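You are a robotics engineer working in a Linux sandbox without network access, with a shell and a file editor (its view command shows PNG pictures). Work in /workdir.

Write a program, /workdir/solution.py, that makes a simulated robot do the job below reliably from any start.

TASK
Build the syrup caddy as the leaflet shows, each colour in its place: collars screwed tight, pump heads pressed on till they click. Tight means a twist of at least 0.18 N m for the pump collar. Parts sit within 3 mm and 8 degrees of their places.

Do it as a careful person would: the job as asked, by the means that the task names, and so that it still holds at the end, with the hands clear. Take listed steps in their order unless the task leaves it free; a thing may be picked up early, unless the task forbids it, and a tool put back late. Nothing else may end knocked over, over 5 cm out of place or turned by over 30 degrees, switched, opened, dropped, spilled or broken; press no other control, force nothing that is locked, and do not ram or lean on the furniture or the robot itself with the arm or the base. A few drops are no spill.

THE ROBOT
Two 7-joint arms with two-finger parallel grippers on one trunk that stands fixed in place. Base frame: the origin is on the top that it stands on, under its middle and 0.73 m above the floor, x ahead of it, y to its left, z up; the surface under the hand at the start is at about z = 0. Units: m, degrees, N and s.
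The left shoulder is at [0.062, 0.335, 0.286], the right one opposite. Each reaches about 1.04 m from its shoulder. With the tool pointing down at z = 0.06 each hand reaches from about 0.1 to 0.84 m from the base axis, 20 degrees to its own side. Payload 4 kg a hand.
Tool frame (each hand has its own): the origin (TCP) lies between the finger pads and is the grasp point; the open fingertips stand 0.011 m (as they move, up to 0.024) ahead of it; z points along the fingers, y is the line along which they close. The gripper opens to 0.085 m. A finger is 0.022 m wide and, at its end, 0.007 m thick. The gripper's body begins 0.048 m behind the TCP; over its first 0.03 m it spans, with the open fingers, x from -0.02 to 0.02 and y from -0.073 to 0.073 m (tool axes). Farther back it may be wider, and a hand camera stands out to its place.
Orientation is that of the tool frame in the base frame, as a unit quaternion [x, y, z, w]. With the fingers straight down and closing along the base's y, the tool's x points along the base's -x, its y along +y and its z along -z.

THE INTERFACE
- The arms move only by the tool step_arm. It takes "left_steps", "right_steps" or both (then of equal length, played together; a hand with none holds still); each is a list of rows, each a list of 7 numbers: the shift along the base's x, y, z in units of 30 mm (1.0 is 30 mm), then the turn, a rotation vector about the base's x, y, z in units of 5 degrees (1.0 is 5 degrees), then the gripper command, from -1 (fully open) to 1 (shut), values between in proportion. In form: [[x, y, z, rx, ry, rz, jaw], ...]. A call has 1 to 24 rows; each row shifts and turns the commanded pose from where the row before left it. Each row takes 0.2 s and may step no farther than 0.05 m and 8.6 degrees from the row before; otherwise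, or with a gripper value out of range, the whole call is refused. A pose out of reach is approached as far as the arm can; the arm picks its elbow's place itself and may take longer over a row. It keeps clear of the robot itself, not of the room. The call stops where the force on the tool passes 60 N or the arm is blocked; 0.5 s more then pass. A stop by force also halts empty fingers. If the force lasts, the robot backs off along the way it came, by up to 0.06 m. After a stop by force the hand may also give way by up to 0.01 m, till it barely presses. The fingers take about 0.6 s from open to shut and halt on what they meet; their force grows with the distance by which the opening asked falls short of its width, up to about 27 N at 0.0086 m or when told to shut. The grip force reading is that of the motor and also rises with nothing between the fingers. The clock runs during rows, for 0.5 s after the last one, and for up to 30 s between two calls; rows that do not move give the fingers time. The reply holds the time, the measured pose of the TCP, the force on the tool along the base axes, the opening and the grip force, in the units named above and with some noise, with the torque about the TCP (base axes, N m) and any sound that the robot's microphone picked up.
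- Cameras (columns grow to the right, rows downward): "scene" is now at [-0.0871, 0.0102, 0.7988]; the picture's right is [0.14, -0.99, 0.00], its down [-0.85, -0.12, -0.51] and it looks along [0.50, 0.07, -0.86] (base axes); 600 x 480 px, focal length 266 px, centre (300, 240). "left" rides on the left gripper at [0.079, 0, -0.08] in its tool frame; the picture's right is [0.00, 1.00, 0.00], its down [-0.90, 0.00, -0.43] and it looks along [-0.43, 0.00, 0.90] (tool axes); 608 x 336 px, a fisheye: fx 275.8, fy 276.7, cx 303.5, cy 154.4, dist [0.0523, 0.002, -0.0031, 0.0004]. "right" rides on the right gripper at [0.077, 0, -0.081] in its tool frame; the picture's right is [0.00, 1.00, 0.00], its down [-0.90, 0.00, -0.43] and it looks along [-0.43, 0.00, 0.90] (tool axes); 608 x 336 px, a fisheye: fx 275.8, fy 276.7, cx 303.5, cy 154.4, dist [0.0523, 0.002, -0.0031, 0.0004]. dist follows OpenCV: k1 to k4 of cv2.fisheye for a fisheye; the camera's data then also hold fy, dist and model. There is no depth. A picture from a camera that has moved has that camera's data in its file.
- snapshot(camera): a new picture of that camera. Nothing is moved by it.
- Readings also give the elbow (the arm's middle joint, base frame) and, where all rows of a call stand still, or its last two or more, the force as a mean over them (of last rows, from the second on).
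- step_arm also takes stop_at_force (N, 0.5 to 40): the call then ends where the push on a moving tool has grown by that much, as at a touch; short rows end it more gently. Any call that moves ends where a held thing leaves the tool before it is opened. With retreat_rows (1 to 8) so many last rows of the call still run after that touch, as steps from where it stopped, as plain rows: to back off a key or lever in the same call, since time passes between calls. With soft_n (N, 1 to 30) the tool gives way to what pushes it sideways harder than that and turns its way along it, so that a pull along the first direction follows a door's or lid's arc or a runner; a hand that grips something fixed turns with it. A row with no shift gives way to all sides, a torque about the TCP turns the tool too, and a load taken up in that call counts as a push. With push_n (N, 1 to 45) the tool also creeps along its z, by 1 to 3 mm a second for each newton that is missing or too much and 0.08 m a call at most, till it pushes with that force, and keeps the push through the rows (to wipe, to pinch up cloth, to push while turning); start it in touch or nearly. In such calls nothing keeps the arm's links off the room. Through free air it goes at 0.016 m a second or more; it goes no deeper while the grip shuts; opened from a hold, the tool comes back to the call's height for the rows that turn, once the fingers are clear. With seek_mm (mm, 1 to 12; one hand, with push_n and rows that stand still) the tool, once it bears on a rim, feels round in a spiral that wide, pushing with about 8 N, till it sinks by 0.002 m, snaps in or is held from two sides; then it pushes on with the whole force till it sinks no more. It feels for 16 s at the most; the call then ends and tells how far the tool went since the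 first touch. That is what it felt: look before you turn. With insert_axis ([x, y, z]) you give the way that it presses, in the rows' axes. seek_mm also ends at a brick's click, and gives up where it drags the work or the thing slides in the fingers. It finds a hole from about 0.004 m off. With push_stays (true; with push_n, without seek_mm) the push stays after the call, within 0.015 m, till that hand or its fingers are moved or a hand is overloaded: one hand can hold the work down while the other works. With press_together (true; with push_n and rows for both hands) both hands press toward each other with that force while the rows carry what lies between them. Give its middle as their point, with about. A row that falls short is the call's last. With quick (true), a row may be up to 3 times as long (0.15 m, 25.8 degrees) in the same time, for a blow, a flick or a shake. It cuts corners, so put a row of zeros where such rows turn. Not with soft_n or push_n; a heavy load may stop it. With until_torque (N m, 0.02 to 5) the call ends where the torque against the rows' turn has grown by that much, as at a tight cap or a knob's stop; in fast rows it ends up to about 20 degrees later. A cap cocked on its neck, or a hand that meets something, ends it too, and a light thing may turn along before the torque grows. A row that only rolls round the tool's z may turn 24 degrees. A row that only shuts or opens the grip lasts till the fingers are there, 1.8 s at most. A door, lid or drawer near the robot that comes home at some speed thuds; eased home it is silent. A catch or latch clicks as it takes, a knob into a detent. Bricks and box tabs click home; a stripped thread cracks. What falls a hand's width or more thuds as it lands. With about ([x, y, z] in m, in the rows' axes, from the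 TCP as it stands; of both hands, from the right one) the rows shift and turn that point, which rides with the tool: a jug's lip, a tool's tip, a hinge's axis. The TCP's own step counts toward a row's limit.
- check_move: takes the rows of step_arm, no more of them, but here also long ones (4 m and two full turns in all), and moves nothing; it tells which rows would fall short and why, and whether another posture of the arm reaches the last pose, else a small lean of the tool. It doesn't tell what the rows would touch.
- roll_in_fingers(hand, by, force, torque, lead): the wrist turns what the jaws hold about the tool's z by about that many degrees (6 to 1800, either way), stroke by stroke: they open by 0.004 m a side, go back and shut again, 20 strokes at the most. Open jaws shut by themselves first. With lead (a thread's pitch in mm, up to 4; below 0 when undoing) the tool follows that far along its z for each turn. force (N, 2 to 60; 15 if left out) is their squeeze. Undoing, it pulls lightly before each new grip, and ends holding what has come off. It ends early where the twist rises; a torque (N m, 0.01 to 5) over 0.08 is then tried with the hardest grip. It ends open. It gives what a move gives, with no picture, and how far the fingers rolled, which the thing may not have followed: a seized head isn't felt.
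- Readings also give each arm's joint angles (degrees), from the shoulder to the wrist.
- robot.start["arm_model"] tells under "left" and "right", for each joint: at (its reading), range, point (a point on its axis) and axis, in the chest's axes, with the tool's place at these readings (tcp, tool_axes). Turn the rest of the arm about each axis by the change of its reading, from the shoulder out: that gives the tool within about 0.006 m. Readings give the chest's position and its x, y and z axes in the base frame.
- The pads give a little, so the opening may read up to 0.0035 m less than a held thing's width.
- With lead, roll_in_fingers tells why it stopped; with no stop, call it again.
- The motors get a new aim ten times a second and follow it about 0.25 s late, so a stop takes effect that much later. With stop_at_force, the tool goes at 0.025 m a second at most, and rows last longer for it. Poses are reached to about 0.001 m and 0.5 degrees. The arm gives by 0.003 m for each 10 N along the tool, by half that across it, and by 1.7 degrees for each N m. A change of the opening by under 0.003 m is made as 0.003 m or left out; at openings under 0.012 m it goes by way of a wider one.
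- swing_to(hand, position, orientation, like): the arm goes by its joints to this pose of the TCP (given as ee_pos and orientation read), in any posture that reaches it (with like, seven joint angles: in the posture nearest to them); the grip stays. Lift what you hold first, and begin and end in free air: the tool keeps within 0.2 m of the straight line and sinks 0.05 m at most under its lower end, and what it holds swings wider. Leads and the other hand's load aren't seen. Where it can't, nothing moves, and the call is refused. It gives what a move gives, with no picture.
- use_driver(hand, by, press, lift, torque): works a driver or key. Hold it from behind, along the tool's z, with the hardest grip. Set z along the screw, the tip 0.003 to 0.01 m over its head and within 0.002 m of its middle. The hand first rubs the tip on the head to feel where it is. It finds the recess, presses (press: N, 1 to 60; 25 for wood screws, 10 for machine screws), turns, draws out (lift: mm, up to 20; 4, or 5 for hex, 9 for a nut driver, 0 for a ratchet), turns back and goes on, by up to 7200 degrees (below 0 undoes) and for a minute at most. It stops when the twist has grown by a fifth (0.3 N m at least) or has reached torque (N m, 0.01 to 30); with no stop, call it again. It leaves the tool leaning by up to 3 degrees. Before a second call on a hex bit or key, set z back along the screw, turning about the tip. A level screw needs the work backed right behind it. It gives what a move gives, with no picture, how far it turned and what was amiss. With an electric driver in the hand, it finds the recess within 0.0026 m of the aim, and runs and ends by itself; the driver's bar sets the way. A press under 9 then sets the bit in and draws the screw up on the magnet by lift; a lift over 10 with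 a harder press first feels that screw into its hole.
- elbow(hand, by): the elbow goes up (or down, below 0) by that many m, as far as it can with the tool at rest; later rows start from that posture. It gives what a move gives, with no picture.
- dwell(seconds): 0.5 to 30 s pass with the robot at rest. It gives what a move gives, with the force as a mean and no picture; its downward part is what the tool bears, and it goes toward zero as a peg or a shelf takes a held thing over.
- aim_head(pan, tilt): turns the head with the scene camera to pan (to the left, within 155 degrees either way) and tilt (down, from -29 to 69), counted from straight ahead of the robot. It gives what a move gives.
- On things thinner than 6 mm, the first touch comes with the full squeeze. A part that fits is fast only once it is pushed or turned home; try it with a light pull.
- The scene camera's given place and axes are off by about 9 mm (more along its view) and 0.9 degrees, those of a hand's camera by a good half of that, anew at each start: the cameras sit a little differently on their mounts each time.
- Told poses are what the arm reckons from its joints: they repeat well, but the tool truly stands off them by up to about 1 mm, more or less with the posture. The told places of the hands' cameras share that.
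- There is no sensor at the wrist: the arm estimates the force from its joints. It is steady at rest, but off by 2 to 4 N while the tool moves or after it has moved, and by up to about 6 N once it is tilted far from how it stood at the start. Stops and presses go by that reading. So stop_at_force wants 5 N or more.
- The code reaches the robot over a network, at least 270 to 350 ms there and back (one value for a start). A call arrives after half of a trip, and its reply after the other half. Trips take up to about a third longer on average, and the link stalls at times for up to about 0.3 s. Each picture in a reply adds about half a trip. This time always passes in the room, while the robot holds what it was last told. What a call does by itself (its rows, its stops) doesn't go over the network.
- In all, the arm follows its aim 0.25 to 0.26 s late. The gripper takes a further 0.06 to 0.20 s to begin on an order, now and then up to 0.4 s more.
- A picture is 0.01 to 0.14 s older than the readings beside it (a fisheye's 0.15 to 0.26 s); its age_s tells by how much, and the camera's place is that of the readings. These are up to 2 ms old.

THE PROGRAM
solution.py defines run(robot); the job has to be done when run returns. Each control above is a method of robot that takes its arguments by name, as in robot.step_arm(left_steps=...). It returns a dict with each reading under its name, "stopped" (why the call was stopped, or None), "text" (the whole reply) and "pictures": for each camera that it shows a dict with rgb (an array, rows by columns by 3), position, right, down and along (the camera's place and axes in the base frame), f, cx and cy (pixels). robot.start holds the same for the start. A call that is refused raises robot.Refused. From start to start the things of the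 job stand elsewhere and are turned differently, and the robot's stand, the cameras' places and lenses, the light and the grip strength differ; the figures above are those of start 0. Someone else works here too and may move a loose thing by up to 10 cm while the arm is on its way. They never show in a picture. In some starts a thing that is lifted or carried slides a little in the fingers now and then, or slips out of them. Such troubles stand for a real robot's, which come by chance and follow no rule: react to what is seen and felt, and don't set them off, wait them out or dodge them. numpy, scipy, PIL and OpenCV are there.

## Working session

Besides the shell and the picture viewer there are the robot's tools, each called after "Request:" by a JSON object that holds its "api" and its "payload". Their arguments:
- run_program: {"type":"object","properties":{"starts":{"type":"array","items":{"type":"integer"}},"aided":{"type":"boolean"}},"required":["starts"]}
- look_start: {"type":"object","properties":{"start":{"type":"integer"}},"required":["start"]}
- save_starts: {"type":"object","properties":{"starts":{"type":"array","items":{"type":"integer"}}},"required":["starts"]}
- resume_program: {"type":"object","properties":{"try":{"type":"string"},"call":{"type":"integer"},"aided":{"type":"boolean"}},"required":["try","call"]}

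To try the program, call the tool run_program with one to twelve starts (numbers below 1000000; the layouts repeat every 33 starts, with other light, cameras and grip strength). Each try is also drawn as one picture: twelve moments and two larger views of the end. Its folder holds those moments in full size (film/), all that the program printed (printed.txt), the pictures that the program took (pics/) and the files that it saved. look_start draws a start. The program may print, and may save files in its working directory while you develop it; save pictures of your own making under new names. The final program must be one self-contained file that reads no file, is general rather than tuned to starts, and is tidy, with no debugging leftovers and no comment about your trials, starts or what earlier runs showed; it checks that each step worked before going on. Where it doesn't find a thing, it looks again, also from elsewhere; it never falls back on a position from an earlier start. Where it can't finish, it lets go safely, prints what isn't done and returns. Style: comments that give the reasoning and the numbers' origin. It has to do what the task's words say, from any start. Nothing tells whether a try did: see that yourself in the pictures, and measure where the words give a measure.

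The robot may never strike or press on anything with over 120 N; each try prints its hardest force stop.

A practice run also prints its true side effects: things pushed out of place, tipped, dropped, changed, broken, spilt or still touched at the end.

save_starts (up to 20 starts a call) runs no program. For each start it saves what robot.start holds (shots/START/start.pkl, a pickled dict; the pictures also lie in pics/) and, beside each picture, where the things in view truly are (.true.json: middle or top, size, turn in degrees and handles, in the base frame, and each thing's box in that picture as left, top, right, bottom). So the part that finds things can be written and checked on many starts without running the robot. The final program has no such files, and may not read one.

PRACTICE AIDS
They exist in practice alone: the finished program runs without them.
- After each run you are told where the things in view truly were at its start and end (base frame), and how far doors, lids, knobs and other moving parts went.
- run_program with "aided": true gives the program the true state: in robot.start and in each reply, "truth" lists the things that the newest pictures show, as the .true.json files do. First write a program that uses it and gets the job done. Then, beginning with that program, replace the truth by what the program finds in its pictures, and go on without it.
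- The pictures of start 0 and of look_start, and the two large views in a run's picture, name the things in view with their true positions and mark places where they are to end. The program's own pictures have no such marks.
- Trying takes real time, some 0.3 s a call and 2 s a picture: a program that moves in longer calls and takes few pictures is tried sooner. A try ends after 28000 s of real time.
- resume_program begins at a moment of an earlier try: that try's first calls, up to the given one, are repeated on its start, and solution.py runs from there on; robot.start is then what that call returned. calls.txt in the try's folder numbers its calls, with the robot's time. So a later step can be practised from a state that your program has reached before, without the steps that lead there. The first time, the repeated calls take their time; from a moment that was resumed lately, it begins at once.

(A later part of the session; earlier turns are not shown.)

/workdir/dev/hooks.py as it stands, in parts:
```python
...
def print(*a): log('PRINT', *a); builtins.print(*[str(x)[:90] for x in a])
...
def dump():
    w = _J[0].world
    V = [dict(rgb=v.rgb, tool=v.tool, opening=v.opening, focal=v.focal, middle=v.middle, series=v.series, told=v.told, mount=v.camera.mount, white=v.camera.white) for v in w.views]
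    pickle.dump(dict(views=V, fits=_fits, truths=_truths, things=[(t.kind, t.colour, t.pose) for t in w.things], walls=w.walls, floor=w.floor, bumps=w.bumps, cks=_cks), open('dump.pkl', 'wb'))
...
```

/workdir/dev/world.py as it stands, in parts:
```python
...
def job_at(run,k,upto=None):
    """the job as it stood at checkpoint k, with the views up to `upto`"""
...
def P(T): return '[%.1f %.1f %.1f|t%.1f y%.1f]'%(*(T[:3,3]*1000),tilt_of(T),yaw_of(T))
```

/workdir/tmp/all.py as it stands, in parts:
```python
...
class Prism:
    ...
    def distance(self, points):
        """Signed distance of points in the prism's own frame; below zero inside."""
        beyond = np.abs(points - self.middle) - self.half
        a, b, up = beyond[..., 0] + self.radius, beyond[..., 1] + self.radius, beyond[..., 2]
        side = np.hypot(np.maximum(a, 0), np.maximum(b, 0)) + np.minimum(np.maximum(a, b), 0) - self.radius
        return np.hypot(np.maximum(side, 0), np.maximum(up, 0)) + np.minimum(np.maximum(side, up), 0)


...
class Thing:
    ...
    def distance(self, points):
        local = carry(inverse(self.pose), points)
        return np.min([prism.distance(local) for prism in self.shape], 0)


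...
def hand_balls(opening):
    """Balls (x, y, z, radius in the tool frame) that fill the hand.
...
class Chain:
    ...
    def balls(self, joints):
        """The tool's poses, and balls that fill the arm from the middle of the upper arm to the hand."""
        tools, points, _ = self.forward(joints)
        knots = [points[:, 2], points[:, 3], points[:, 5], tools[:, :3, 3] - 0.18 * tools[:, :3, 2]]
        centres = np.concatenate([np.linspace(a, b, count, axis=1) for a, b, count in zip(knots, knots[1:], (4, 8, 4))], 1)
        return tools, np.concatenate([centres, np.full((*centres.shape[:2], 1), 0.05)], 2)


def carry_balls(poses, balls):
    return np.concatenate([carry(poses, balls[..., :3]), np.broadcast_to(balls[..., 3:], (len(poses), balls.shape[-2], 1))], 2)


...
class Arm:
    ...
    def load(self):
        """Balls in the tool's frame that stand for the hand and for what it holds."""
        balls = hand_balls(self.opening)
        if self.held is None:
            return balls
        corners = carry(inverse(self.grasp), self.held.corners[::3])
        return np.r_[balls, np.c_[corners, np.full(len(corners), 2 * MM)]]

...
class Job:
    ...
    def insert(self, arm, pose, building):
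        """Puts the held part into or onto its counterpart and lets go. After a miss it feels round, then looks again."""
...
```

Request:
{"api": "run_program", "payload": {"starts": [66,88,34,106,112,70,33,67,73,79,55,69], "aided": true}}

```text
start 66: the program ran to its end; ended at 1741 s after 614 calls; force stops 0; side effects: none; picture: runs/017_start66/film.png
truly, at the start (base frame, m): syrup caddy middle [0.337, 0.064, 0.023], turned -99.0 degrees; lime pump bottle middle [0.422, 0.333, 0.062], turned 111.0 degrees; syrup pump middle [0.255, -0.149, 0.078], turned -88.0 degrees; lime name plate middle [0.346, -0.265, 0.027], turned -88.0 degrees; mango pump bottle middle [0.35, 0.461, 0.062], turned 137.0 degrees; syrup pump middle [0.341, -0.146, 0.078], turned -88.0 degrees; mango name plate middle [0.432, -0.262, 0.027], turned -88.0 degrees; ginger pump bottle middle [0.333, 0.299, 0.062], turned -53.0 degrees; syrup pump middle [0.427, -0.143, 0.078], turned -88.0 degrees; ginger name plate middle [0.26, -0.268, 0.027], turned -88.0 degrees; pump head middle [0.486, -0.367, 0.012], turned -99.0 degrees; pump collar middle [0.454, -0.008, 0.011], turned -146.0 degrees; pump head middle [0.276, -0.359, 0.012], turned 76.0 degrees; pump collar middle [0.453, 0.127, 0.011], turned -112.0 degrees; pump head middle [0.343, -0.203, 0.021], turned -88.0 degrees; caddy leaflet middle [0.595, 0.05, 0.133], turned -90.0 degrees
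truly, at the end (base frame, m): syrup caddy middle [0.337, 0.064, 0.023], turned -99.0 degrees; lime pump bottle middle [0.367, 0.149, 0.066], turned 81.0 degrees; syrup pump middle [0.353, 0.061, 0.092], turned -97.0 degrees; lime name plate middle [0.311, 0.156, 0.031], turned -99.0 degrees; mango pump bottle middle [0.353, 0.061, 0.066], turned 81.0 degrees; syrup pump middle [0.34, -0.026, 0.092], turned -113.0 degrees; mango name plate middle [0.312, 0.087, 0.024], turned 81.0 degrees; ginger pump bottle middle [0.34, -0.026, 0.066], turned -99.0 degrees; syrup pump middle [0.367, 0.149, 0.092], turned 5.0 degrees; ginger name plate middle [0.284, -0.017, 0.031], turned 82.0 degrees; pump collar middle [0.367, 0.149, 0.116], turned 53.0 degrees; pump head middle [0.354, 0.151, 0.162], turned -98.0 degrees; pump collar middle [0.353, 0.061, 0.116], turned -97.0 degrees; pump head middle [0.34, 0.063, 0.162], turned -99.0 degrees; pump collar middle [0.34, -0.026, 0.116], turned -144.0 degrees; pump head middle [0.328, -0.024, 0.162], turned -98.0 degrees
Trying again: the ginger plate slipped out of the fingers.
Trying again: no way was found to get the ginger plate to its place.
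Trying again: no way was found to get the ginger plate to its place.
Trying again: the ginger plate slipped out of the fingers.
Trying again: the lime plate slipped out of the fingers.
Trying again: the mango plate slipped out of the fingers.
Trying again: no way was found to get the mango plate to its place.
Trying again: no way was found to get the mango plate to its place.
Trying again: no way was found to get the mango plate to its place.
Trying again: no way was found to get the mango plate to its place.
Trying again: no way was found to get the mango plate to its place.
Trying again: no way was found to get the mango plate to its place.
Trying again: no way was found to get the mango plate to its place.
Trying again: no way was found to get the mango plate to its place.
Trying again: no way was found to get the mango plate to its place.
Stopped: the mango plate couldn't be built in. Not done: mango plate

start 88: the program ran to its end; ended at 1683 s after 561 calls; force stops 0; side effects: none; picture: runs/017_start88/film.png
truly, at the start (base frame, m): syrup caddy middle [0.392, 0.005, 0.023], turned -75.0 degrees; lime pump bottle middle [0.485, 0.248, 0.062], turned -121.0 degrees; syrup pump middle [0.304, -0.215, 0.078], turned -90.0 degrees; lime name plate middle [0.39, -0.334, 0.027], turned -90.0 degrees; mango pump bottle middle [0.653, 0.314, 0.053], turned 156.0 degrees; syrup pump middle [0.39, -0.215, 0.078], turned -90.0 degrees; mango name plate middle [0.476, -0.334, 0.027], turned -90.0 degrees; ginger pump bottle middle [0.391, 0.228, 0.062], turned 17.0 degrees; syrup pump middle [0.476, -0.215, 0.078], turned -90.0 degrees; ginger name plate middle [0.304, -0.334, 0.027], turned -90.0 degrees; pump collar middle [0.246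, 0.091, 0.011], turned -165.0 degrees; pump head middle [0.212, -0.407, 0.012], turned 118.0 degrees; pump collar middle [0.183, 0.384, 0.011], turned -57.0 degrees; pump head middle [0.168, -0.175, 0.012], turned -80.0 degrees; pump collar middle [0.323, 0.421, 0.016], turned 165.0 degrees; pump head middle [0.389, -0.272, 0.021], turned -90.0 degrees
truly, at the end (base frame, m): syrup caddy middle [0.392, 0.005, 0.023], turned -75.0 degrees; lime pump bottle middle [0.385, 0.094, 0.066], turned -165.0 degrees; syrup pump middle [0.431, -0.076, 0.092], turned -107.0 degrees; lime name plate middle [0.33, 0.08, 0.031], turned -76.0 degrees; mango pump bottle middle [0.408, 0.009, 0.066], turned -165.0 degrees; syrup pump middle [0.385, 0.093, 0.092], turned -39.0 degrees; mango name plate middle [0.353, -0.006, 0.031], turned 105.0 degrees; ginger pump bottle middle [0.431, -0.076, 0.066], turned 15.0 degrees; syrup pump middle [0.408, 0.008, 0.092], turned -83.0 degrees; ginger name plate middle [0.376, -0.091, 0.031], turned 105.0 degrees; pump collar middle [0.431, -0.076, 0.116], turned -40.0 degrees; pump head middle [0.372, 0.09, 0.162], turned -76.0 degrees; pump collar middle [0.385, 0.094, 0.116], turned -60.0 degrees; pump head middle [0.396, 0.005, 0.162], turned -74.0 degrees; pump collar middle [0.408, 0.009, 0.116], turned 56.0 degrees; pump head middle [0.418, -0.08, 0.162], turned -74.0 degrees
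Trying again: the ginger plate slipped out of the fingers.
Trying again: the lime plate slipped out of the fingers.
Trying again: no way was found to get the lime plate to its place.
Trying again: the mango plate slipped out of the fingers.
The caddy is built.

start 34: the program ran to its end; ended at 1795 s after 599 calls; force stops 0; side effects: none; picture: runs/017_start34/film.png
truly, at the start (base frame, m): syrup caddy middle [0.38, -0.05, 0.023], turned -90.0 degrees; lime pump bottle middle [0.487, 0.086, 0.053], turned -148.0 degrees; syrup pump middle [0.289, -0.261, 0.078], turned -92.0 degrees; lime name plate middle [0.37, -0.383, 0.027], turned -92.0 degrees; mango pump bottle middle [0.558, 0.357, 0.026], turned 96.0 degrees; syrup pump middle [0.375, -0.265, 0.078], turned -92.0 degrees; mango name plate middle [0.456, -0.386, 0.027], turned -92.0 degrees; ginger pump bottle middle [0.168, 0.224, 0.026], turned 101.0 degrees; syrup pump middle [0.461, -0.268, 0.078], turned -92.0 degrees; ginger name plate middle [0.284, -0.38, 0.027], turned -92.0 degrees; pump collar middle [0.219, 0.023, 0.011], turned 45.0 degrees; pump head middle [0.498, -0.09, 0.012], turned 153.0 degrees; pump collar middle [0.355, 0.144, 0.016], turned -32.0 degrees; pump head middle [0.612, -0.308, 0.012], turned 13.0 degrees; pump collar middle [0.431, 0.309, 0.02], turned -174.0 degrees; pump head middle [0.372, -0.321, 0.021], turned -92.0 degrees
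truly, at the end (base frame, m): syrup caddy middle [0.38, -0.05, 0.023], turned -90.0 degrees; lime pump bottle middle [0.397, 0.038, 0.066], turned 180.0 degrees; syrup pump middle [0.397, -0.138, 0.092], turned -48.0 degrees; lime name plate middle [0.34, 0.038, 0.031], turned 91.0 degrees; mango pump bottle middle [0.397, -0.049, 0.066], turned 0.0 degrees; syrup pump middle [0.396, 0.038, 0.092], turned -80.0 degrees; mango name plate middle [0.34, -0.05, 0.031], turned -90.0 degrees; ginger pump bottle middle [0.396, -0.138, 0.066], turned 0.0 degrees; syrup pump middle [0.396, -0.049, 0.092], turned -77.0 degrees; ginger name plate middle [0.34, -0.138, 0.031], turned 90.0 degrees; pump collar middle [0.397, -0.049, 0.116], turned -16.0 degrees; pump head middle [0.383, 0.038, 0.162], turned -90.0 degrees; pump collar middle [0.396, -0.138, 0.116], turned -33.0 degrees; pump head middle [0.383, -0.049, 0.162], turned -91.0 degrees; pump collar middle [0.397, 0.038, 0.116], turned -160.0 degrees; pump head middle [0.384, -0.138, 0.162], turned -90.0 degrees
Trying again: the ginger plate slipped out of the fingers.
Trying again: the lime plate slipped out of the fingers.
Trying again: the mango plate slipped out of the fingers.
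The caddy is built.

start 106: the program ran to its end; ended at 1734 s after 592 calls; force stops 0; side effects: none; picture: runs/017_start106/film.png
truly, at the start (base frame, m): syrup caddy middle [0.382, 0.003, 0.023], turned -94.0 degrees; lime pump bottle middle [0.407, 0.368, 0.062], turned -1.0 degrees; syrup pump middle [0.304, -0.215, 0.078], turned -90.0 degrees; lime name plate middle [0.39, -0.334, 0.027], turned -90.0 degrees; mango pump bottle middle [0.528, 0.434, 0.026], turned -117.0 degrees; syrup pump middle [0.39, -0.215, 0.078], turned -90.0 degrees; mango name plate middle [0.476, -0.334, 0.027], turned -90.0 degrees; ginger pump bottle middle [0.497, 0.106, 0.053], turned -165.0 degrees; syrup pump middle [0.476, -0.215, 0.078], turned -90.0 degrees; ginger name plate middle [0.304, -0.334, 0.027], turned -90.0 degrees; pump collar middle [0.208, 0.071, 0.011], turned 88.0 degrees; pump head middle [0.629, -0.31, 0.012], turned 77.0 degrees; pump collar middle [0.563, 0.301, 0.011], turned -2.0 degrees; pump head middle [0.199, -0.17, 0.012], turned 114.0 degrees; pump collar middle [0.338, 0.411, 0.011], turned 79.0 degrees; pump head middle [0.389, -0.272, 0.021], turned -90.0 degrees
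truly, at the end (base frame, m): syrup caddy middle [0.381, 0.003, 0.023], turned -94.0 degrees; lime pump bottle middle [0.405, 0.09, 0.066], turned -5.0 degrees; syrup pump middle [0.391, -0.086, 0.092], turned -64.0 degrees; lime name plate middle [0.348, 0.094, 0.031], turned 85.0 degrees; mango pump bottle middle [0.398, 0.001, 0.066], turned 86.0 degrees; syrup pump middle [0.405, 0.09, 0.092], turned -50.0 degrees; mango name plate middle [0.342, 0.006, 0.031], turned 85.0 degrees; ginger pump bottle middle [0.391, -0.086, 0.066], turned 176.0 degrees; syrup pump middle [0.398, 0.001, 0.092], turned -76.0 degrees; ginger name plate middle [0.335, -0.081, 0.031], turned 85.0 degrees; pump collar middle [0.391, -0.086, 0.116], turned 122.0 degrees; pump head middle [0.392, 0.092, 0.162], turned -96.0 degrees; pump collar middle [0.405, 0.09, 0.116], turned -21.0 degrees; pump head middle [0.385, 0.002, 0.162], turned -95.0 degrees; pump collar middle [0.398, 0.001, 0.116], turned 94.0 degrees; pump head middle [0.378, -0.085, 0.162], turned -95.0 degrees
Trying again: the ginger plate slipped out of the fingers.
Trying again: the right hand was stopped: stopped in row 3 (right hand): the force on the 
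Trying again: the lime plate slipped out of the fingers.
Trying again: the mango plate slipped out of the fingers.
The caddy is built.

start 112: the program ran to its end; ended at 2085 s after 725 calls; force stops 0; side effects: none; picture: runs/017_start112/film.png
truly, at the start (base frame, m): syrup caddy middle [0.373, -0.044, 0.023], turned -89.0 degrees; lime pump bottle middle [0.554, 0.211, 0.053], turned 96.0 degrees; syrup pump middle [0.312, -0.255, 0.078], turned -92.0 degrees; lime name plate middle [0.395, -0.377, 0.027], turned -92.0 degrees; mango pump bottle middle [0.467, 0.39, 0.053], turned -90.0 degrees; syrup pump middle [0.398, -0.258, 0.078], turned -92.0 degrees; mango name plate middle [0.481, -0.379, 0.027], turned -92.0 degrees; ginger pump bottle middle [0.592, 0.285, 0.026], turned -105.0 degrees; syrup pump middle [0.484, -0.26, 0.078], turned -92.0 degrees; ginger name plate middle [0.309, -0.374, 0.027], turned -92.0 degrees; pump collar middle [0.249, -0.006, 0.011], turned 58.0 degrees; pump head middle [0.188, -0.371, 0.012], turned -109.0 degrees; pump collar middle [0.373, 0.405, 0.011], turned -99.0 degrees; pump head middle [0.44, -0.409, 0.021], turned -29.0 degrees; pump collar middle [0.491, 0.059, 0.011], turned 125.0 degrees; pump head middle [0.396, -0.315, 0.021], turned -92.0 degrees
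truly, at the end (base frame, m): syrup caddy middle [0.371, -0.044, 0.023], turned -89.0 degrees; lime pump bottle middle [0.385, 0.044, 0.066], turned 91.0 degrees; syrup pump middle [0.389, -0.131, 0.092], turned -80.0 degrees; lime name plate middle [0.329, 0.043, 0.031], turned -89.0 degrees; mango pump bottle middle [0.387, -0.044, 0.066], turned -89.0 degrees; syrup pump middle [0.386, 0.044, 0.092], turned -18.0 degrees; mango name plate middle [0.331, -0.045, 0.031], turned -88.0 degrees; ginger pump bottle middle [0.389, -0.131, 0.066], turned -89.0 degrees; syrup pump middle [0.387, -0.044, 0.092], turned -48.0 degrees; ginger name plate middle [0.334, -0.133, 0.031], turned 91.0 degrees; pump collar middle [0.389, -0.131, 0.116], turned 29.0 degrees; pump head middle [0.373, 0.043, 0.162], turned -87.0 degrees; pump collar middle [0.387, -0.044, 0.116], turned -74.0 degrees; pump head middle [0.374, -0.045, 0.162], turned -85.0 degrees; pump collar middle [0.385, 0.044, 0.116], turned 106.0 degrees; pump head middle [0.376, -0.131, 0.162], turned -90.0 degrees
Trying again: no way was found to get the ginger bottle to its place.
Trying again: the ginger plate slipped out of the fingers.
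Trying again: no way was found to get the ginger plate to its place.
Trying again: no way was found to get the ginger plate to its place.
Trying again: the lime plate slipped out of the fingers.
Trying again: the mango plate slipped out of the fingers.
Trying again: the fingers didn't close on the mango plate as they should.
Trying again: the fingers didn't close on the mango plate as they should.
Trying again: the mango plate doesn't go in.
The caddy is built.

start 70: the program ran to its end; ended at 1805 s after 597 calls; force stops 0; side effects: none; picture: runs/017_start70/film.png
truly, at the start (base frame, m): syrup caddy middle [0.352, -0.049, 0.023], turned -86.0 degrees; lime pump bottle middle [0.411, 0.202, 0.062], turned -157.0 degrees; syrup pump middle [0.258, -0.255, 0.078], turned -92.0 degrees; lime name plate middle [0.341, -0.377, 0.027], turned -92.0 degrees; mango pump bottle middle [0.386, 0.386, 0.053], turned -62.0 degrees; syrup pump middle [0.344, -0.258, 0.078], turned -92.0 degrees; mango name plate middle [0.427, -0.379, 0.027], turned -92.0 degrees; ginger pump bottle middle [0.178, 0.321, 0.059], turned -50.0 degrees; syrup pump middle [0.43, -0.26, 0.078], turned -92.0 degrees; ginger name plate middle [0.255, -0.374, 0.027], turned -92.0 degrees; pump collar middle [0.235, -0.021, 0.011], turned 1.0 degrees; pump head middle [0.172, -0.44, 0.012], turned -140.0 degrees; pump collar middle [0.222, 0.4, 0.011], turned 73.0 degrees; pump head middle [0.319, -0.465, 0.012], turned 176.0 degrees; pump collar middle [0.51, 0.289, 0.011], turned 128.0 degrees; pump head middle [0.342, -0.315, 0.021], turned -92.0 degrees
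truly, at the end (base frame, m): syrup caddy middle [0.352, -0.048, 0.023], turned -86.0 degrees; lime pump bottle middle [0.362, 0.041, 0.066], turned -176.0 degrees; lime name plate middle [0.254, -0.372, 0.031], turned -91.0 degrees; mango pump bottle middle [0.368, -0.047, 0.066], turned -86.0 degrees; syrup pump middle [0.368, -0.047, 0.092], turned -73.0 degrees; mango name plate middle [0.426, -0.379, 0.027], turned -92.0 degrees; ginger pump bottle middle [0.374, -0.135, 0.066], turned 94.0 degrees; syrup pump middle [0.363, 0.04, 0.092], turned -30.0 degrees; ginger name plate middle [0.326, 0.033, 0.03], turned 94.0 degrees; pump collar middle [0.374, -0.135, 0.116], turned 7.0 degrees; pump head middle [0.35, 0.039, 0.162], turned -86.0 degrees; pump collar middle [0.368, -0.047, 0.116], turned 60.0 degrees; pump head middle [0.355, -0.048, 0.162], turned -84.0 degrees; pump collar middle [0.362, 0.041, 0.116], turned 134.0 degrees; pump head middle [0.362, -0.136, 0.162], turned -86.0 degrees
Trying again: the ginger plate slipped out of the fingers.
Trying again: no way was found to get the ginger plate to its place.
Trying again: the lime plate slipped out of the fingers.
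Trying again: the fingers didn't close on the lime plate as they should.
Trying again: the fingers didn't close on the lime plate as they should.
Trying again: the fingers didn't close on the lime plate as they should.
Trying again: the fingers didn't close on the lime plate as they should.
Trying again: the fingers didn't close on the lime plate as they should.
Trying again: the fingers didn't close on the lime plate as they should.
Trying again: the fingers didn't close on the lime plate as they should.
Trying again: the fingers didn't close on the lime plate as they should.
Trying again: the fingers didn't close on the lime plate as they should.
Stopped: the lime plate couldn't be built in. Not done: lime plate, mango plate, ginger plate

start 33: the program ran to its end; ended at 1019 s after 400 calls; force stops 0; side effects: sp collar0 is still touched; picture: runs/017_start33/film.png
truly, at the start (base frame, m): syrup caddy middle [0.337, 0.064, 0.023], turned -99.0 degrees; lime pump bottle middle [0.422, 0.333, 0.062], turned 111.0 degrees; syrup pump middle [0.255, -0.149, 0.078], turned -88.0 degrees; lime name plate middle [0.346, -0.265, 0.027], turned -88.0 degrees; mango pump bottle middle [0.35, 0.461, 0.062], turned 137.0 degrees; syrup pump middle [0.341, -0.146, 0.078], turned -88.0 degrees; mango name plate middle [0.432, -0.262, 0.027], turned -88.0 degrees; ginger pump bottle middle [0.333, 0.299, 0.062], turned -53.0 degrees; syrup pump middle [0.427, -0.143, 0.078], turned -88.0 degrees; ginger name plate middle [0.26, -0.268, 0.027], turned -88.0 degrees; pump collar middle [0.184, 0.306, 0.02], turned 113.0 degrees; pump head middle [0.486, -0.367, 0.012], turned -99.0 degrees; pump collar middle [0.454, -0.008, 0.011], turned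 -146.0 degrees; pump head middle [0.276, -0.359, 0.012], turned 76.0 degrees; pump collar middle [0.453, 0.127, 0.011], turned -112.0 degrees; pump head middle [0.343, -0.203, 0.021], turned -88.0 degrees
truly, at the end (base frame, m): syrup caddy middle [0.337, 0.064, 0.023], turned -99.0 degrees; lime pump bottle middle [0.367, 0.148, 0.066], turned 81.0 degrees; syrup pump middle [0.34, -0.026, 0.092], turned 158.0 degrees; lime name plate middle [0.346, -0.265, 0.027], turned -88.0 degrees; mango pump bottle middle [0.353, 0.061, 0.066], turned 82.0 degrees; syrup pump middle [0.366, 0.149, 0.092], turned -8.0 degrees; mango name plate middle [0.432, -0.261, 0.027], turned -88.0 degrees; ginger pump bottle middle [0.34, -0.026, 0.066], turned -98.0 degrees; syrup pump middle [0.353, 0.062, 0.092], turned -10.0 degrees; ginger name plate middle [0.26, -0.268, 0.027], turned -88.0 degrees; pump collar middle [0.117, 0.285, 0.141], turned 74.0 degrees; pump head middle [0.486, -0.367, 0.012], turned -99.0 degrees; pump collar middle [0.454, -0.008, 0.011], turned -146.0 degrees; pump head middle [0.276, -0.359, 0.012], turned 76.0 degrees; pump collar middle [0.34, -0.026, 0.116], turned -127.0 degrees; pump head middle [0.343, -0.203, 0.021], turned -88.0 degrees
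Trying again: the white pump slipped out of the fingers.
Trying again: the caddy isn't where it was.
Trying again: the ginger bottle isn't in its socket.
Trying again: the black collar slipped out of the fingers.
Trying again: the black collar slipped out of the fingers.
Trying again: the right hand doesn't get to its place.
Trying again: the right hand doesn't get to its place.
Trying again: the right hand doesn't get to its place.
Trying again: the right hand doesn't get to its place.
Trying again: the right hand doesn't get to its place.
Trying again: the right hand doesn't get to its place.
Trying again: the right hand doesn't get to its place.
Trying again: the right hand doesn't get to its place.
Trying again: the right hand doesn't get to its place.
Stopped: the black collar couldn't be built in. Not done: black collar, black collar, lime head, mango head, ginger head, lime plate, mango plate, g
While clearing the hands: the right hand doesn't get to its place.

start 67: the program ran to its end; ended at 1526 s after 501 calls; force stops 0; side effects: none; picture: runs/017_start67/film.png
truly, at the start (base frame, m): syrup caddy middle [0.38, -0.05, 0.023], turned -90.0 degrees; lime pump bottle middle [0.487, 0.086, 0.053], turned -148.0 degrees; syrup pump middle [0.289, -0.261, 0.078], turned -92.0 degrees; lime name plate middle [0.37, -0.383, 0.027], turned -92.0 degrees; mango pump bottle middle [0.558, 0.357, 0.026], turned 96.0 degrees; syrup pump middle [0.375, -0.265, 0.078], turned -92.0 degrees; mango name plate middle [0.456, -0.386, 0.027], turned -92.0 degrees; ginger pump bottle middle [0.168, 0.224, 0.026], turned 101.0 degrees; syrup pump middle [0.461, -0.268, 0.078], turned -92.0 degrees; ginger name plate middle [0.284, -0.38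, 0.027], turned -92.0 degrees; pump collar middle [0.219, 0.023, 0.011], turned 45.0 degrees; pump head middle [0.498, -0.09, 0.012], turned 153.0 degrees; pump collar middle [0.355, 0.144, 0.016], turned -32.0 degrees; pump head middle [0.612, -0.308, 0.012], turned 13.0 degrees; pump collar middle [0.431, 0.309, 0.02], turned -174.0 degrees; pump head middle [0.372, -0.321, 0.021], turned -92.0 degrees
truly, at the end (base frame, m): syrup caddy middle [0.38, -0.05, 0.023], turned -90.0 degrees; lime pump bottle middle [0.397, 0.038, 0.066], turned 180.0 degrees; syrup pump middle [0.397, -0.137, 0.092], turned -93.0 degrees; lime name plate middle [0.34, 0.038, 0.031], turned 90.0 degrees; mango pump bottle middle [0.396, -0.05, 0.066], turned 0.0 degrees; syrup pump middle [0.397, 0.038, 0.092], turned -82.0 degrees; mango name plate middle [0.34, -0.05, 0.031], turned 90.0 degrees; ginger pump bottle middle [0.396, -0.138, 0.066], turned 0.0 degrees; syrup pump middle [0.396, -0.05, 0.092], turned -77.0 degrees; ginger name plate middle [0.34, -0.138, 0.031], turned 90.0 degrees; pump collar middle [0.396, -0.05, 0.116], turned -25.0 degrees; pump head middle [0.384, 0.038, 0.162], turned -91.0 degrees; pump collar middle [0.396, -0.138, 0.116], turned -11.0 degrees; pump head middle [0.383, -0.05, 0.162], turned -89.0 degrees; pump collar middle [0.397, 0.038, 0.116], turned 80.0 degrees; pump head middle [0.384, -0.137, 0.162], turned -90.0 degrees
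Trying again: the black collar slipped out of the fingers.
The caddy is built.

start 73: the program ran to its end; ended at 1608 s after 554 calls; force stops 0; side effects: none; picture: runs/017_start73/film.png
truly, at the start (base frame, m): syrup caddy middle [0.382, 0.003, 0.023], turned -94.0 degrees; lime pump bottle middle [0.407, 0.368, 0.062], turned -1.0 degrees; syrup pump middle [0.304, -0.215, 0.078], turned -90.0 degrees; lime name plate middle [0.39, -0.334, 0.027], turned -90.0 degrees; mango pump bottle middle [0.528, 0.434, 0.026], turned -117.0 degrees; syrup pump middle [0.39, -0.215, 0.078], turned -90.0 degrees; mango name plate middle [0.476, -0.334, 0.027], turned -90.0 degrees; ginger pump bottle middle [0.497, 0.106, 0.053], turned -165.0 degrees; syrup pump middle [0.476, -0.215, 0.078], turned -90.0 degrees; ginger name plate middle [0.304, -0.334, 0.027], turned -90.0 degrees; pump collar middle [0.208, 0.071, 0.011], turned 88.0 degrees; pump head middle [0.629, -0.31, 0.012], turned 77.0 degrees; pump collar middle [0.563, 0.301, 0.011], turned -2.0 degrees; pump head middle [0.199, -0.17, 0.012], turned 114.0 degrees; pump collar middle [0.338, 0.411, 0.011], turned 79.0 degrees; pump head middle [0.389, -0.272, 0.021], turned -90.0 degrees
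truly, at the end (base frame, m): syrup caddy middle [0.382, 0.003, 0.023], turned -94.0 degrees; lime pump bottle middle [0.404, 0.09, 0.066], turned -5.0 degrees; syrup pump middle [0.398, 0.001, 0.092], turned -51.0 degrees; lime name plate middle [0.349, 0.094, 0.031], turned 86.0 degrees; mango pump bottle middle [0.398, 0.001, 0.066], turned -4.0 degrees; syrup pump middle [0.404, 0.09, 0.092], turned -44.0 degrees; mango name plate middle [0.342, 0.006, 0.031], turned 86.0 degrees; ginger pump bottle middle [0.391, -0.085, 0.066], turned 176.0 degrees; syrup pump middle [0.391, -0.085, 0.092], turned -42.0 degrees; ginger name plate middle [0.345, -0.083, 0.031], turned 84.0 degrees; pump collar middle [0.391, -0.085, 0.116], turned 127.0 degrees; pump head middle [0.391, 0.091, 0.162], turned -94.0 degrees; pump collar middle [0.404, 0.09, 0.116], turned 43.0 degrees; pump head middle [0.385, 0.002, 0.162], turned -95.0 degrees; pump collar middle [0.398, 0.002, 0.116], turned -5.0 degrees; pump head middle [0.378, -0.084, 0.162], turned -94.0 degrees
Trying again: the lime bottle slipped out of the fingers.
Trying again: the mango bottle slipped out of the fingers.
Trying again: the white pump slipped out of the fingers.
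Trying again: the white pump slipped out of the fingers.
Trying again: the black collar slipped out of the fingers.
Trying again: the right hand was stopped: stopped in row 3 (right hand): the force on the 
The caddy is built.

start 79: the program ran to its end; ended at 2139 s after 689 calls; force stops 0; side effects: none; picture: runs/017_start79/film.png
truly, at the start (base frame, m): syrup caddy middle [0.373, -0.044, 0.023], turned -89.0 degrees; lime pump bottle middle [0.554, 0.211, 0.053], turned 96.0 degrees; syrup pump middle [0.312, -0.255, 0.078], turned -92.0 degrees; lime name plate middle [0.395, -0.377, 0.027], turned -92.0 degrees; mango pump bottle middle [0.467, 0.39, 0.053], turned -90.0 degrees; syrup pump middle [0.398, -0.258, 0.078], turned -92.0 degrees; mango name plate middle [0.481, -0.379, 0.027], turned -92.0 degrees; ginger pump bottle middle [0.592, 0.285, 0.026], turned -105.0 degrees; syrup pump middle [0.484, -0.26, 0.078], turned -92.0 degrees; ginger name plate middle [0.309, -0.374, 0.027], turned -92.0 degrees; pump collar middle [0.249, -0.006, 0.011], turned 58.0 degrees; pump head middle [0.188, -0.371, 0.012], turned -109.0 degrees; pump collar middle [0.373, 0.405, 0.011], turned -99.0 degrees; pump head middle [0.44, -0.409, 0.021], turned -29.0 degrees; pump collar middle [0.491, 0.059, 0.011], turned 125.0 degrees; pump head middle [0.396, -0.315, 0.021], turned -92.0 degrees
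truly, at the end (base frame, m): syrup caddy middle [0.373, -0.044, 0.023], turned -89.0 degrees; lime pump bottle middle [0.388, 0.044, 0.066], turned 91.0 degrees; syrup pump middle [0.391, -0.132, 0.092], turned -59.0 degrees; lime name plate middle [0.395, -0.376, 0.027], turned -92.0 degrees; mango pump bottle middle [0.389, -0.044, 0.066], turned -88.0 degrees; syrup pump middle [0.388, 0.045, 0.092], turned -62.0 degrees; mango name plate middle [0.481, -0.379, 0.027], turned -92.0 degrees; ginger pump bottle middle [0.391, -0.132, 0.066], turned -89.0 degrees; syrup pump middle [0.389, -0.043, 0.092], turned -111.0 degrees; ginger name plate middle [0.309, -0.374, 0.027], turned -92.0 degrees; pump collar middle [0.391, -0.132, 0.116], turned 1.0 degrees; pump head middle [0.375, 0.044, 0.162], turned -88.0 degrees; pump collar middle [0.389, -0.044, 0.116], turned -145.0 degrees; pump collar middle [0.388, 0.044, 0.116], turned 84.0 degrees; pump head middle [0.355, -0.223, 0.017], turned 147.0 degrees
Trying again: no way was found to get the ginger bottle to its place.
Trying again: the mango bottle slipped out of the fingers.
Trying again: the white pump slipped out of the fingers.
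Trying again: the white pump slipped out of the fingers.
Trying again: the ginger head slipped out of the fingers.
Trying again: no way was found to get the ginger head to its place.
Trying again: the lime head slipped out of the fingers.
Trying again: the mango head slipped out of the fingers.
Trying again: no way was found to get the mango head to its place.
Trying again: no way was found to get the ginger head to its place.
Trying again: no way was found to get the mango head to its place.
Trying again: no way was found to get the ginger head to its place.
Trying again: no way was found to get the mango head to its place.
Trying again: no way was found to get the ginger head to its place.
Trying again: no way was found to get the mango head to its place.
Trying again: no way was found to get the ginger head to its place.
Trying again: no way was found to get the mango head to its place.
Trying again: no way was found to get the ginger head to its place.
Trying again: no way was found to get the mango head to its place.
Trying again: no way was found to get the ginger head to its place.
Trying again: no way was found to get the mango head to its place.
Trying again: no way was found to get the ginger head to its place.
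Trying again: no way was found to get the mango head to its place.
Trying again: no way was found to get the ginger head to its place.
Stopped: the ginger head couldn't be built in. Not done: mango head, ginger head, lime plate, mango plate, ginger plate

start 55: the program ran to its end; ended at 1601 s after 547 calls; force stops 0; side effects: none; picture: runs/017_start55/film.png
truly, at the start (base frame, m): syrup caddy middle [0.392, 0.005, 0.023], turned -75.0 degrees; lime pump bottle middle [0.485, 0.248, 0.062], turned -121.0 degrees; syrup pump middle [0.304, -0.215, 0.078], turned -90.0 degrees; lime name plate middle [0.39, -0.334, 0.027], turned -90.0 degrees; mango pump bottle middle [0.653, 0.314, 0.053], turned 156.0 degrees; syrup pump middle [0.39, -0.215, 0.078], turned -90.0 degrees; mango name plate middle [0.476, -0.334, 0.027], turned -90.0 degrees; ginger pump bottle middle [0.391, 0.228, 0.062], turned 17.0 degrees; syrup pump middle [0.476, -0.215, 0.078], turned -90.0 degrees; ginger name plate middle [0.304, -0.334, 0.027], turned -90.0 degrees; pump collar middle [0.246, 0.091, 0.011], turned -165.0 degrees; pump head middle [0.212, -0.407, 0.012], turned 118.0 degrees; pump collar middle [0.183, 0.384, 0.011], turned -57.0 degrees; pump head middle [0.168, -0.175, 0.012], turned -80.0 degrees; pump collar middle [0.323, 0.421, 0.016], turned 165.0 degrees; pump head middle [0.389, -0.272, 0.021], turned -90.0 degrees
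truly, at the end (base frame, m): syrup caddy middle [0.392, 0.005, 0.023], turned -75.0 degrees; lime pump bottle middle [0.385, 0.094, 0.066], turned -165.0 degrees; syrup pump middle [0.408, 0.009, 0.092], turned -75.0 degrees; lime name plate middle [0.33, 0.079, 0.031], turned 105.0 degrees; mango pump bottle middle [0.408, 0.009, 0.066], turned -165.0 degrees; syrup pump middle [0.385, 0.094, 0.092], turned -32.0 degrees; mango name plate middle [0.353, -0.005, 0.031], turned 105.0 degrees; ginger pump bottle middle [0.43, -0.076, 0.066], turned 15.0 degrees; syrup pump middle [0.43, -0.076, 0.092], turned -67.0 degrees; ginger name plate middle [0.375, -0.09, 0.031], turned 104.0 degrees; pump collar middle [0.43, -0.076, 0.116], turned -155.0 degrees; pump head middle [0.373, 0.09, 0.162], turned -74.0 degrees; pump collar middle [0.385, 0.094, 0.116], turned -149.0 degrees; pump head middle [0.395, 0.006, 0.162], turned -76.0 degrees; pump collar middle [0.408, 0.009, 0.116], turned 65.0 degrees; pump head middle [0.418, -0.079, 0.162], turned -76.0 degrees
Trying again: the white pump slipped out of the fingers.
Trying again: the black collar slipped out of the fingers.
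Trying again: the black collar slipped out of the fingers.
Trying again: the mango head slipped out of the fingers.
The caddy is built.

start 69: the program ran to its end; ended at 1917 s after 641 calls; force stops 0; side effects: none; picture: runs/017_start69/film.png
truly, at the start (base frame, m): syrup caddy middle [0.354, 0.02, 0.023], turned -105.0 degrees; lime pump bottle middle [0.238, 0.435, 0.053], turned -179.0 degrees; syrup pump middle [0.254, -0.215, 0.078], turned -90.0 degrees; lime name plate middle [0.34, -0.334, 0.027], turned -90.0 degrees; mango pump bottle middle [0.438, 0.417, 0.062], turned 32.0 degrees; syrup pump middle [0.34, -0.215, 0.078], turned -90.0 degrees; mango name plate middle [0.426, -0.334, 0.027], turned -90.0 degrees; ginger pump bottle middle [0.349, 0.398, 0.062], turned -10.0 degrees; syrup pump middle [0.426, -0.215, 0.078], turned -90.0 degrees; ginger name plate middle [0.254, -0.334, 0.027], turned -90.0 degrees; pump collar middle [0.286, 0.228, 0.02], turned -168.0 degrees; pump head middle [0.495, -0.393, 0.012], turned 75.0 degrees; pump collar middle [0.428, 0.327, 0.02], turned -77.0 degrees; pump head middle [0.108, -0.175, 0.012], turned 66.0 degrees; pump head middle [0.339, -0.272, 0.021], turned -90.0 degrees; caddy leaflet middle [0.595, 0.0, 0.133], turned -90.0 degrees
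truly, at the end (base frame, m): syrup caddy middle [0.351, 0.018, 0.023], turned -104.0 degrees; lime pump bottle middle [0.389, 0.099, 0.066], turned 76.0 degrees; syrup pump middle [0.346, -0.071, 0.092], turned -47.0 degrees; lime name plate middle [0.334, 0.113, 0.031], turned 76.0 degrees; mango pump bottle middle [0.367, 0.013, 0.066], turned -14.0 degrees; syrup pump middle [0.367, 0.013, 0.092], turned -39.0 degrees; mango name plate middle [0.312, 0.027, 0.031], turned 76.0 degrees; ginger pump bottle middle [0.346, -0.071, 0.066], turned -14.0 degrees; syrup pump middle [0.388, 0.099, 0.092], turned -62.0 degrees; ginger name plate middle [0.291, -0.058, 0.031], turned 76.0 degrees; pump collar middle [0.367, 0.013, 0.116], turned -165.0 degrees; pump head middle [0.376, 0.102, 0.162], turned -104.0 degrees; pump collar middle [0.389, 0.099, 0.116], turned -87.0 degrees; pump head middle [0.355, 0.017, 0.162], turned -105.0 degrees; pump collar middle [0.346, -0.071, 0.116], turned -151.0 degrees; pump head middle [0.333, -0.068, 0.162], turned -104.0 degrees
Trying again: the white pump slipped out of the fingers.
Trying again: the white pump slipped out of the fingers.
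Trying again: the black collar slipped out of the fingers.
Trying again: the black collar slipped out of the fingers.
Trying again: the lime head slipped out of the fingers.
Trying again: the fingers didn't close on the lime head as they should.
Trying again: the fingers didn't close on the lime head as they should.
Trying again: the ginger plate slipped out of the fingers.
Trying again: the fingers didn't close on the ginger plate as they should.
Trying again: no way was found to get the ginger plate to its place.
Trying again: no way was found to get the ginger plate to its place.
The caddy is built.
```

```bash
cd /workdir; cat > dev/tilts.py <<'E'
import sys,pickle,glob
for r in sorted(glob.glob('/workdir/runs/%s*'%sys.argv[1])):
    D=pickle.load(open(r+'/dump.pkl','rb')); T={}
    for t in D['truths'][-3:]:
        for x in t or []:
            if 'plate' in x['name']: T[x['name'][:6]]=x['tilt']
    print(r[14:],T)
E
python3 dev/tilts.py 017; grep -n "DROP" -h runs/017*/log.txt | wc -l; W=210 dev/L 017_start33 880 960 'fit |search' | head -60
```

```text
017_start106 {'lime n': 0, 'mango ': 0, 'ginger': 0}
017_start112 {'lime n': 0, 'mango ': 0, 'ginger': 5}
017_start33 {'lime n': 0, 'mango ': 0, 'ginger': 0}
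017_start34 {'lime n': 0, 'mango ': 0, 'ginger': 0}
017_start55 {'lime n': 0, 'mango ': 0, 'ginger': 0}
017_start66 {'lime n': 0, 'mango ': 123, 'ginger': 0}
017_start67 {'lime n': 0, 'mango ': 0, 'ginger': 0}
017_start69 {'lime n': 0, 'mango ': 0, 'ginger': 0}
017_start70 {'lime n': 12, 'mango ': 0, 'ginger': 21}
017_start73 {'lime n': 0, 'mango ': 0, 'ginger': 0}
017_start79 {'lime n': 0, 'mango ': 0, 'ginger': 0}
017_start88 {'lime n': 0, 'mango ': 0, 'ginger': 0}
41
882 317 st r {20, sf: 12} [184.3 306.4 90.7|t179.6 y32.9] F [0.4, -0.4, 0.1] w 0.0497 
882 = confirm (black collar v98) -> True [182.1 305.2 8.5|t0.1 y108.0] ERR[-1.8 -0.8 -1. ] true t0 y113.0
885 319 st r {1} [182.1 305.2 90.8|t179.5 y33.5] F [0.7, -0.2, -0.5] w 0.0497 
887 320 st r {1} [182.5 305.9 92.4|t179.7 y32.9] F [0.3, -0.7, 0.5] w 0.0497 
888 321 st r {1} [181.9 305.1 89.5|t179.9 y33.0] F [1.4, -0.4, -0.1] w 0.0497 
891 322 st r {13, sf: 9} [182.1 304.7 39.1|t179.8 y33.0] F [1.5, 0.4, -1.1] w 0.0497 
892 323 st r {1, sf: 9} [181.9 305.6 41.3|t179.8 y33.0] F [1.1, 0.3, -1.4] w 0.0497 
894 324 st r {1} [182.3 305.5 41.6|t179.9 y33.0] F [1.1, 0.4, -1.2] w 0.0353 
896 325 st r {7} [182.4 305.5 167.4|t179.8 y33.0] F [1.6, -0.8, -1.3] w 0.0353 
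896 DROP black collar lift [182.1 305.3 134.3|t0.2 y108.0]
898 326 st r {3} [170.0 308.0 167.3|t179.9 y33.0] F [1.5, -1.0, -0.4] w 0.043  ('heard', 'thud')
899 327 st r {1} [170.1 308.0 167.5|t179.9 y33.0] F [1.6, -1.1, -0.5] w 0.0 
899 ! build_in (black collar) the black collar slipped out of the fingers
899 PRINT Trying again: the black collar slipped out of the fingers.
899 CK 12 call 327
899 > build_in (black collar)
899 > find (black collar)
899 > look_at ([0.1699 0.3079 0.04  ])
901 328 st r {2} [170.2 308.1 211.8|t179.8 y33.0] F [1.2, -0.4, -0.5] w 0.0 
904 329 sw r [377.8 69.5 501.9|t161.3 y18.8] F [1.1, -0.7, 0.4] w 0.0 
907 330 sw r [349.8 -310.3 660.2|t145.2 y-0.2] F [1.8, -1.4, 0.6] w 0.0 
910 331 sw l [184.8 221.5 210.0|t150.0 y-79.9] F [1.3, -3.2, -1.1] w 0.05 
914 333 sw l [252.7 278.2 210.6|t150.1 y-19.9] F [-1.5, -1.5, 0.5] w 0.05 
919 335 sw l [126.3 231.6 211.0|t150.1 y-119.6] F [-0.3, -2.4, -1.9] w 0.05 
919 = recognise (black collar True [0.1699 0.3079 0.1449]) -> 0.6351 [118.2 286.0 20.7|t179.8 y-1.0] ERR[ 0.2  1.  -0.8] true t180 y73.0
919 = to_pick (black collar) -> (right G(1, 200, 0) pass G(0, 0, 0)) 
924 337 st r {1} [349.8 -310.3 660.1|t145.2 y-0.2] F [1.3, -1.2, 0.5] w 0.0497 
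929 338 sw l [349.8 310.2 660.6|t145.0 y-0.2] F [0.5, -0.1, -2.2] w 0.05 
934 339 sw r [138.8 273.5 210.6|t159.7 y-30.7] F [2.0, 0.5, -1.3] w 0.0497 
941 341 st r {23, sf: 12} [139.1 273.2 76.6|t159.7 y-31.4] F [1.7, 1.1, -0.1] w 0.0497 
941 = confirm (black collar v103) -> True [115.8 285.9 21.2|t180.0 y-1.0] ERR[-2.2  0.9 -0.3] true t180 y73.0
944 343 st r {1} [136.8 273.6 77.2|t160.2 y-31.3] F [1.5, 1.1, 0.1] w 0.0497 
947 344 st r {13, sf: 9} [122.6 282.6 31.1|t160.2 y-30.8] F [1.3, 0.4, -0.1] w 0.0497 
948 345 st r {1, sf: 9} [122.1 281.6 30.3|t159.7 y-30.8] F [1.2, 1.2, -0.5] w 0.0497 
950 346 st r {1} [122.1 281.5 30.2|t159.7 y-30.8] F [1.4, 1.2, -0.5] w 0.0347 
953 347 st r {10} [121.8 282.0 160.9|t159.7 y-30.8] F [1.6, 0.5, -1.0] w 0.0347 
954 348 st r {3} [121.8 281.9 160.7|t159.7 y-30.8] F [1.6, 0.4, -1.0] w 0.0347 
955 349 st r {3} [121.8 281.9 160.8|t159.7 y-30.8] F [1.6, 0.3, -1.0] w 0.0347 
955 ! build_in (black collar) the right hand doesn't get to its place
955 PRINT Trying again: the right hand doesn't get to its place.
955 > build_in (black collar)
955 = to_go_on (right) -> (pass G(0, 0, 0)) 
955 > hand_over (right G(0, 0, 0))
958 350 st r {2} [121.8 281.9 160.8|t159.7 y-30.8] F [1.5, 0.4, -1.1] w 0.0347 
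959 351 st r {2} [121.8 281.9 160.7|t159.7 y-30.8] F [1.6, 0.5, -1.0] w 0.0347 
```

```bash
cd /workdir; t=$(grep "DROP lime" runs/017_start70/log.txt | awk '{print int($1)}'); W=200 dev/L 017_start70 $t $((t+130)) 'search| sw ' | head -70; cat > tmp/t1.py <<'E'
import sys; sys.path.insert(0,'/workdir/dev')
from world import *
j,D=job_at('017_start33',12); W=j.world; R=j.arms[1]
log=[l for l in open('/workdir/runs/017_start33/log.txt') if ' 349 step_arm' in l][0]; q=np.radians(eval(log.split(' q ')[1].split(']')[0]+']'))
tools,links=R.chain.balls(q[None]); print(P(tools[0]))
for t in W.things[:3]+R.other.parked:
    hb=carry_balls(tools,hand_balls(.035))[0]; print(t.kind,P(t.pose),[round(1000*(t.distance(b[:,:3])-b[:,3]).min()) for b in (hb,links[0])])
E
python3 tmp/t1.py
```

```text
1335 421 st r {3} [345.7 -376.1 105.3|t155.1 y-2.0] F [-0.6, -0.9, -0.3] w 0.046 
1335 DROP lime plate lift [339.6 -375.6 67.0|t0.4 y87.8]
1337 422 st r {3} [345.1 -369.4 105.0|t155.1 y-2.0] F [0.4, 0.3, 1.3] w 0.0541 
1338 423 st r {1} [345.2 -369.4 104.9|t155.1 y-2.0] F [0.5, 0.2, 1.4] w 0.0 
1338 ! build_in (lime plate) the lime plate slipped out of the fingers
1338 PRINT Trying again: the lime plate slipped out of the fingers.
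1338 CK 15 call 423
1338 > build_in (lime plate)
1338 > find (lime plate)
1338 > look_at ([ 0.3391 -0.369   0.04  ])
1340 424 st r {4} [344.8 -369.8 225.5|t155.2 y-2.0] F [-1.1, -0.6, 0.2] w 0.0 
1343 425 sw r [356.7 -267.6 225.1|t149.9 y80.1] F [-1.2, -1.1, 1.1] w 0.0 
1348 427 sw r [321.5 -470.0 225.3|t150.1 y-100.1] F [1.1, -1.0, -0.5] w 0.0 
1356 429 sw r [299.5 -369.3 225.4|t165.2 y-179.7] F [0.1, -1.0, 0.8] w 0.0 
1356 = recognise (lime plate True [ 0.3391 -0.369   0.0846]) -> 0.5715 [340.3 -375.8 9.6|t0.1 y86.9] ERR[ 0.3 -1.8 -3.4] true t12 y-92.0
1356 = to_pick (lime plate) -> (right G(0, 25, 90) build [305.0 37.2 12.2|t0.1 y-85.9]) 
1363 431 st r {1} [299.4 -368.9 225.4|t165.1 y-179.9] F [1.1, -1.5, -0.1] w 0.0607 
1372 432 sw r [367.0 -376.8 220.9|t154.7 y-3.2] F [-0.1, -0.1, 1.4] w 0.0607 
1378 434 st r {22, sf: 12} [367.5 -376.8 92.7|t155.0 y-3.3] F [-0.9, 0.1, 0.8] w 0.0607 
1378 fit lime plate v107 [340.3 -375.4 9.7|t0.2 y87.0] -> [339.7 -375.2 9.7|t0.2 y87.3] share 0.27
1378 = confirm (lime plate v107) -> True [339.7 -375.2 9.7|t0.2 y87.3] ERR[-0.3 -1.2 -3.3] true t12 y-92.0
1380 436 st r {1} [366.8 -376.4 93.7|t155.3 y-2.6] F [0.3, -0.7, 1.1] w 0.0607 
1384 437 st r {13, sf: 9} [345.9 -376.2 48.2|t154.8 y-2.5] F [-1.9, 0.0, 0.6] w 0.0607 
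1386 438 st r {1} [346.1 -375.9 48.5|t154.7 y-2.7] F [-0.6, -0.5, 4.4] w 0.0497 
1387 439 st r {1} [346.1 -375.9 48.3|t154.7 y-2.7] F [-0.5, 0.0, 1.4] w 0.0605 
1389 440 st r {4} [366.7 -375.9 93.9|t155.0 y-2.6] F [-0.7, -0.4, 0.1] w 0.0605 
1389 ! build_in (lime plate) the fingers didn't close on the lime plate as they should
1389 PRINT Trying again: the fingers didn't close on the lime plate as they should.
1389 CK 16 call 440
1389 > build_in (lime plate)
1389 > find (lime plate)
1389 > look_at ([ 0.3397 -0.3752  0.0277])
1390 441 st r {4} [366.4 -376.1 221.1|t155.4 y-2.5] F [-1.4, 0.6, 0.6] w 0.0605 
1393 442 sw r [358.8 -265.9 220.9|t150.0 y80.3] F [-1.8, -0.8, 0.7] w 0.0605 
1399 444 sw r [320.4 -483.2 221.0|t149.9 y-100.1] F [-0.5, -0.4, -0.9] w 0.0605 
1402 446 sw r [338.5 -366.2 218.7|t179.8 y-79.9] F [0.2, -1.0, 0.4] w 0.0605 
1402 = recognise (lime plate True [ 0.3397 -0.3752  0.0277]) -> 0.6334 [339.9 -375.4 9.8|t0.1 y87.1] ERR[-0.1 -0.4 -3.2] true t12 y-92.0
1402 = to_pick (lime plate) -> (right G(0, 25, 90) build [305.0 37.2 12.2|t0.1 y-85.9]) 
1409 448 st r {1} [338.4 -366.4 218.6|t179.7 y-79.9] F [0.3, -0.9, 0.6] w 0.0605 
1414 449 sw r [366.9 -376.7 220.3|t154.8 y-2.9] F [-0.6, -0.2, -0.3] w 0.0605 
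1420 451 st r {22, sf: 12} [366.7 -376.9 92.8|t154.8 y-2.9] F [-1.6, -1.5, 1.7] w 0.0605 
1420 fit lime plate v112 [339.9 -375.3 9.9|t0.2 y87.4] -> [339.8 -375.2 9.9|t0.2 y87.4] share 0.27
1420 = confirm (lime plate v112) -> True [339.8 -375.2 9.9|t0.2 y87.4] ERR[-0.2 -0.2 -3.1] true t12 y-92.0
1425 453 st r {13, sf: 9} [345.8 -376.0 49.1|t154.9 y-2.7] F [-0.4, -0.3, 1.2] w 0.0605 
1427 454 st r {1} [346.0 -376.0 48.6|t155.0 y-2.6] F [-1.1, -0.5, 0.9] w 0.0492 
1428 455 st r {1} [346.4 -375.7 48.6|t155.0 y-2.6] F [-1.1, -0.7, 0.8] w 0.06 
1430 456 st r {4} [366.7 -376.5 93.3|t155.2 y-2.6] F [0.7, -1.3, 0.4] w 0.06 
1430 ! build_in (lime plate) the fingers didn't close on the lime plate as they should
1430 PRINT Trying again: the fingers didn't close on the lime plate as they should.
1430 CK 17 call 456
1430 > build_in (lime plate)
1430 > find (lime plate)
1430 > look_at ([ 0.3398 -0.3752  0.0279])
1431 457 st r {4} [366.7 -376.3 220.5|t155.0 y-3.3] F [-1.3, -1.1, 1.3] w 0.06 
1435 458 sw r [320.1 -266.6 220.3|t150.0 y100.1] F [0.9, -0.8, 1.5] w 0.06 
1442 460 sw r [298.1 -360.6 220.2|t165.2 y160.2] F [-0.6, 0.1, 0.1] w 0.06 
1447 462 sw r [338.4 -384.4 218.9|t179.8 y80.1] F [-0.5, -0.2, 1.1] w 0.06 
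1447 = recognise (lime plate True [ 0.3398 -0.3752  0.0279]) -> 0.6121 [340.1 -375.2 10.1|t0.1 y88.3] ERR[ 0.1 -0.2 -2.9] true t12 y-92.0
1447 = to_pick (lime plate) -> (right G(0, 25, 90) build [305.0 37.2 12.2|t0.1 y-85.9]) 
1453 464 st r {1} [338.2 -384.3 219.0|t179.8 y80.2] F [-0.5, -0.3, 1.1] w 0.06 
1459 465 sw r [367.6 -375.8 220.4|t155.2 y-1.9] F [-0.9, -1.6, 0.0] w 0.06 
[119.7 283.2 166.3|t159.4 y-30.4]
robot [60.0 335.5 0.0|t0.0 y0.0] [5, 42]
robot [59.9 -335.3 0.0|t0.0 y0.0] [482, 94]
robot [0.0 0.0 0.0|t3.8 y0.0] [196, 91]
robot [61.1 335.5 285.9|t15.0 y0.3] [-3, 46]
robot [-46.7 353.4 692.2|t45.3 y4.5] [351, 266]
robot [172.5 310.4 913.5|t145.0 y179.4] [401, 233]
robot [350.0 310.0 660.0|t145.0 y-0.0] [330, 164]
```

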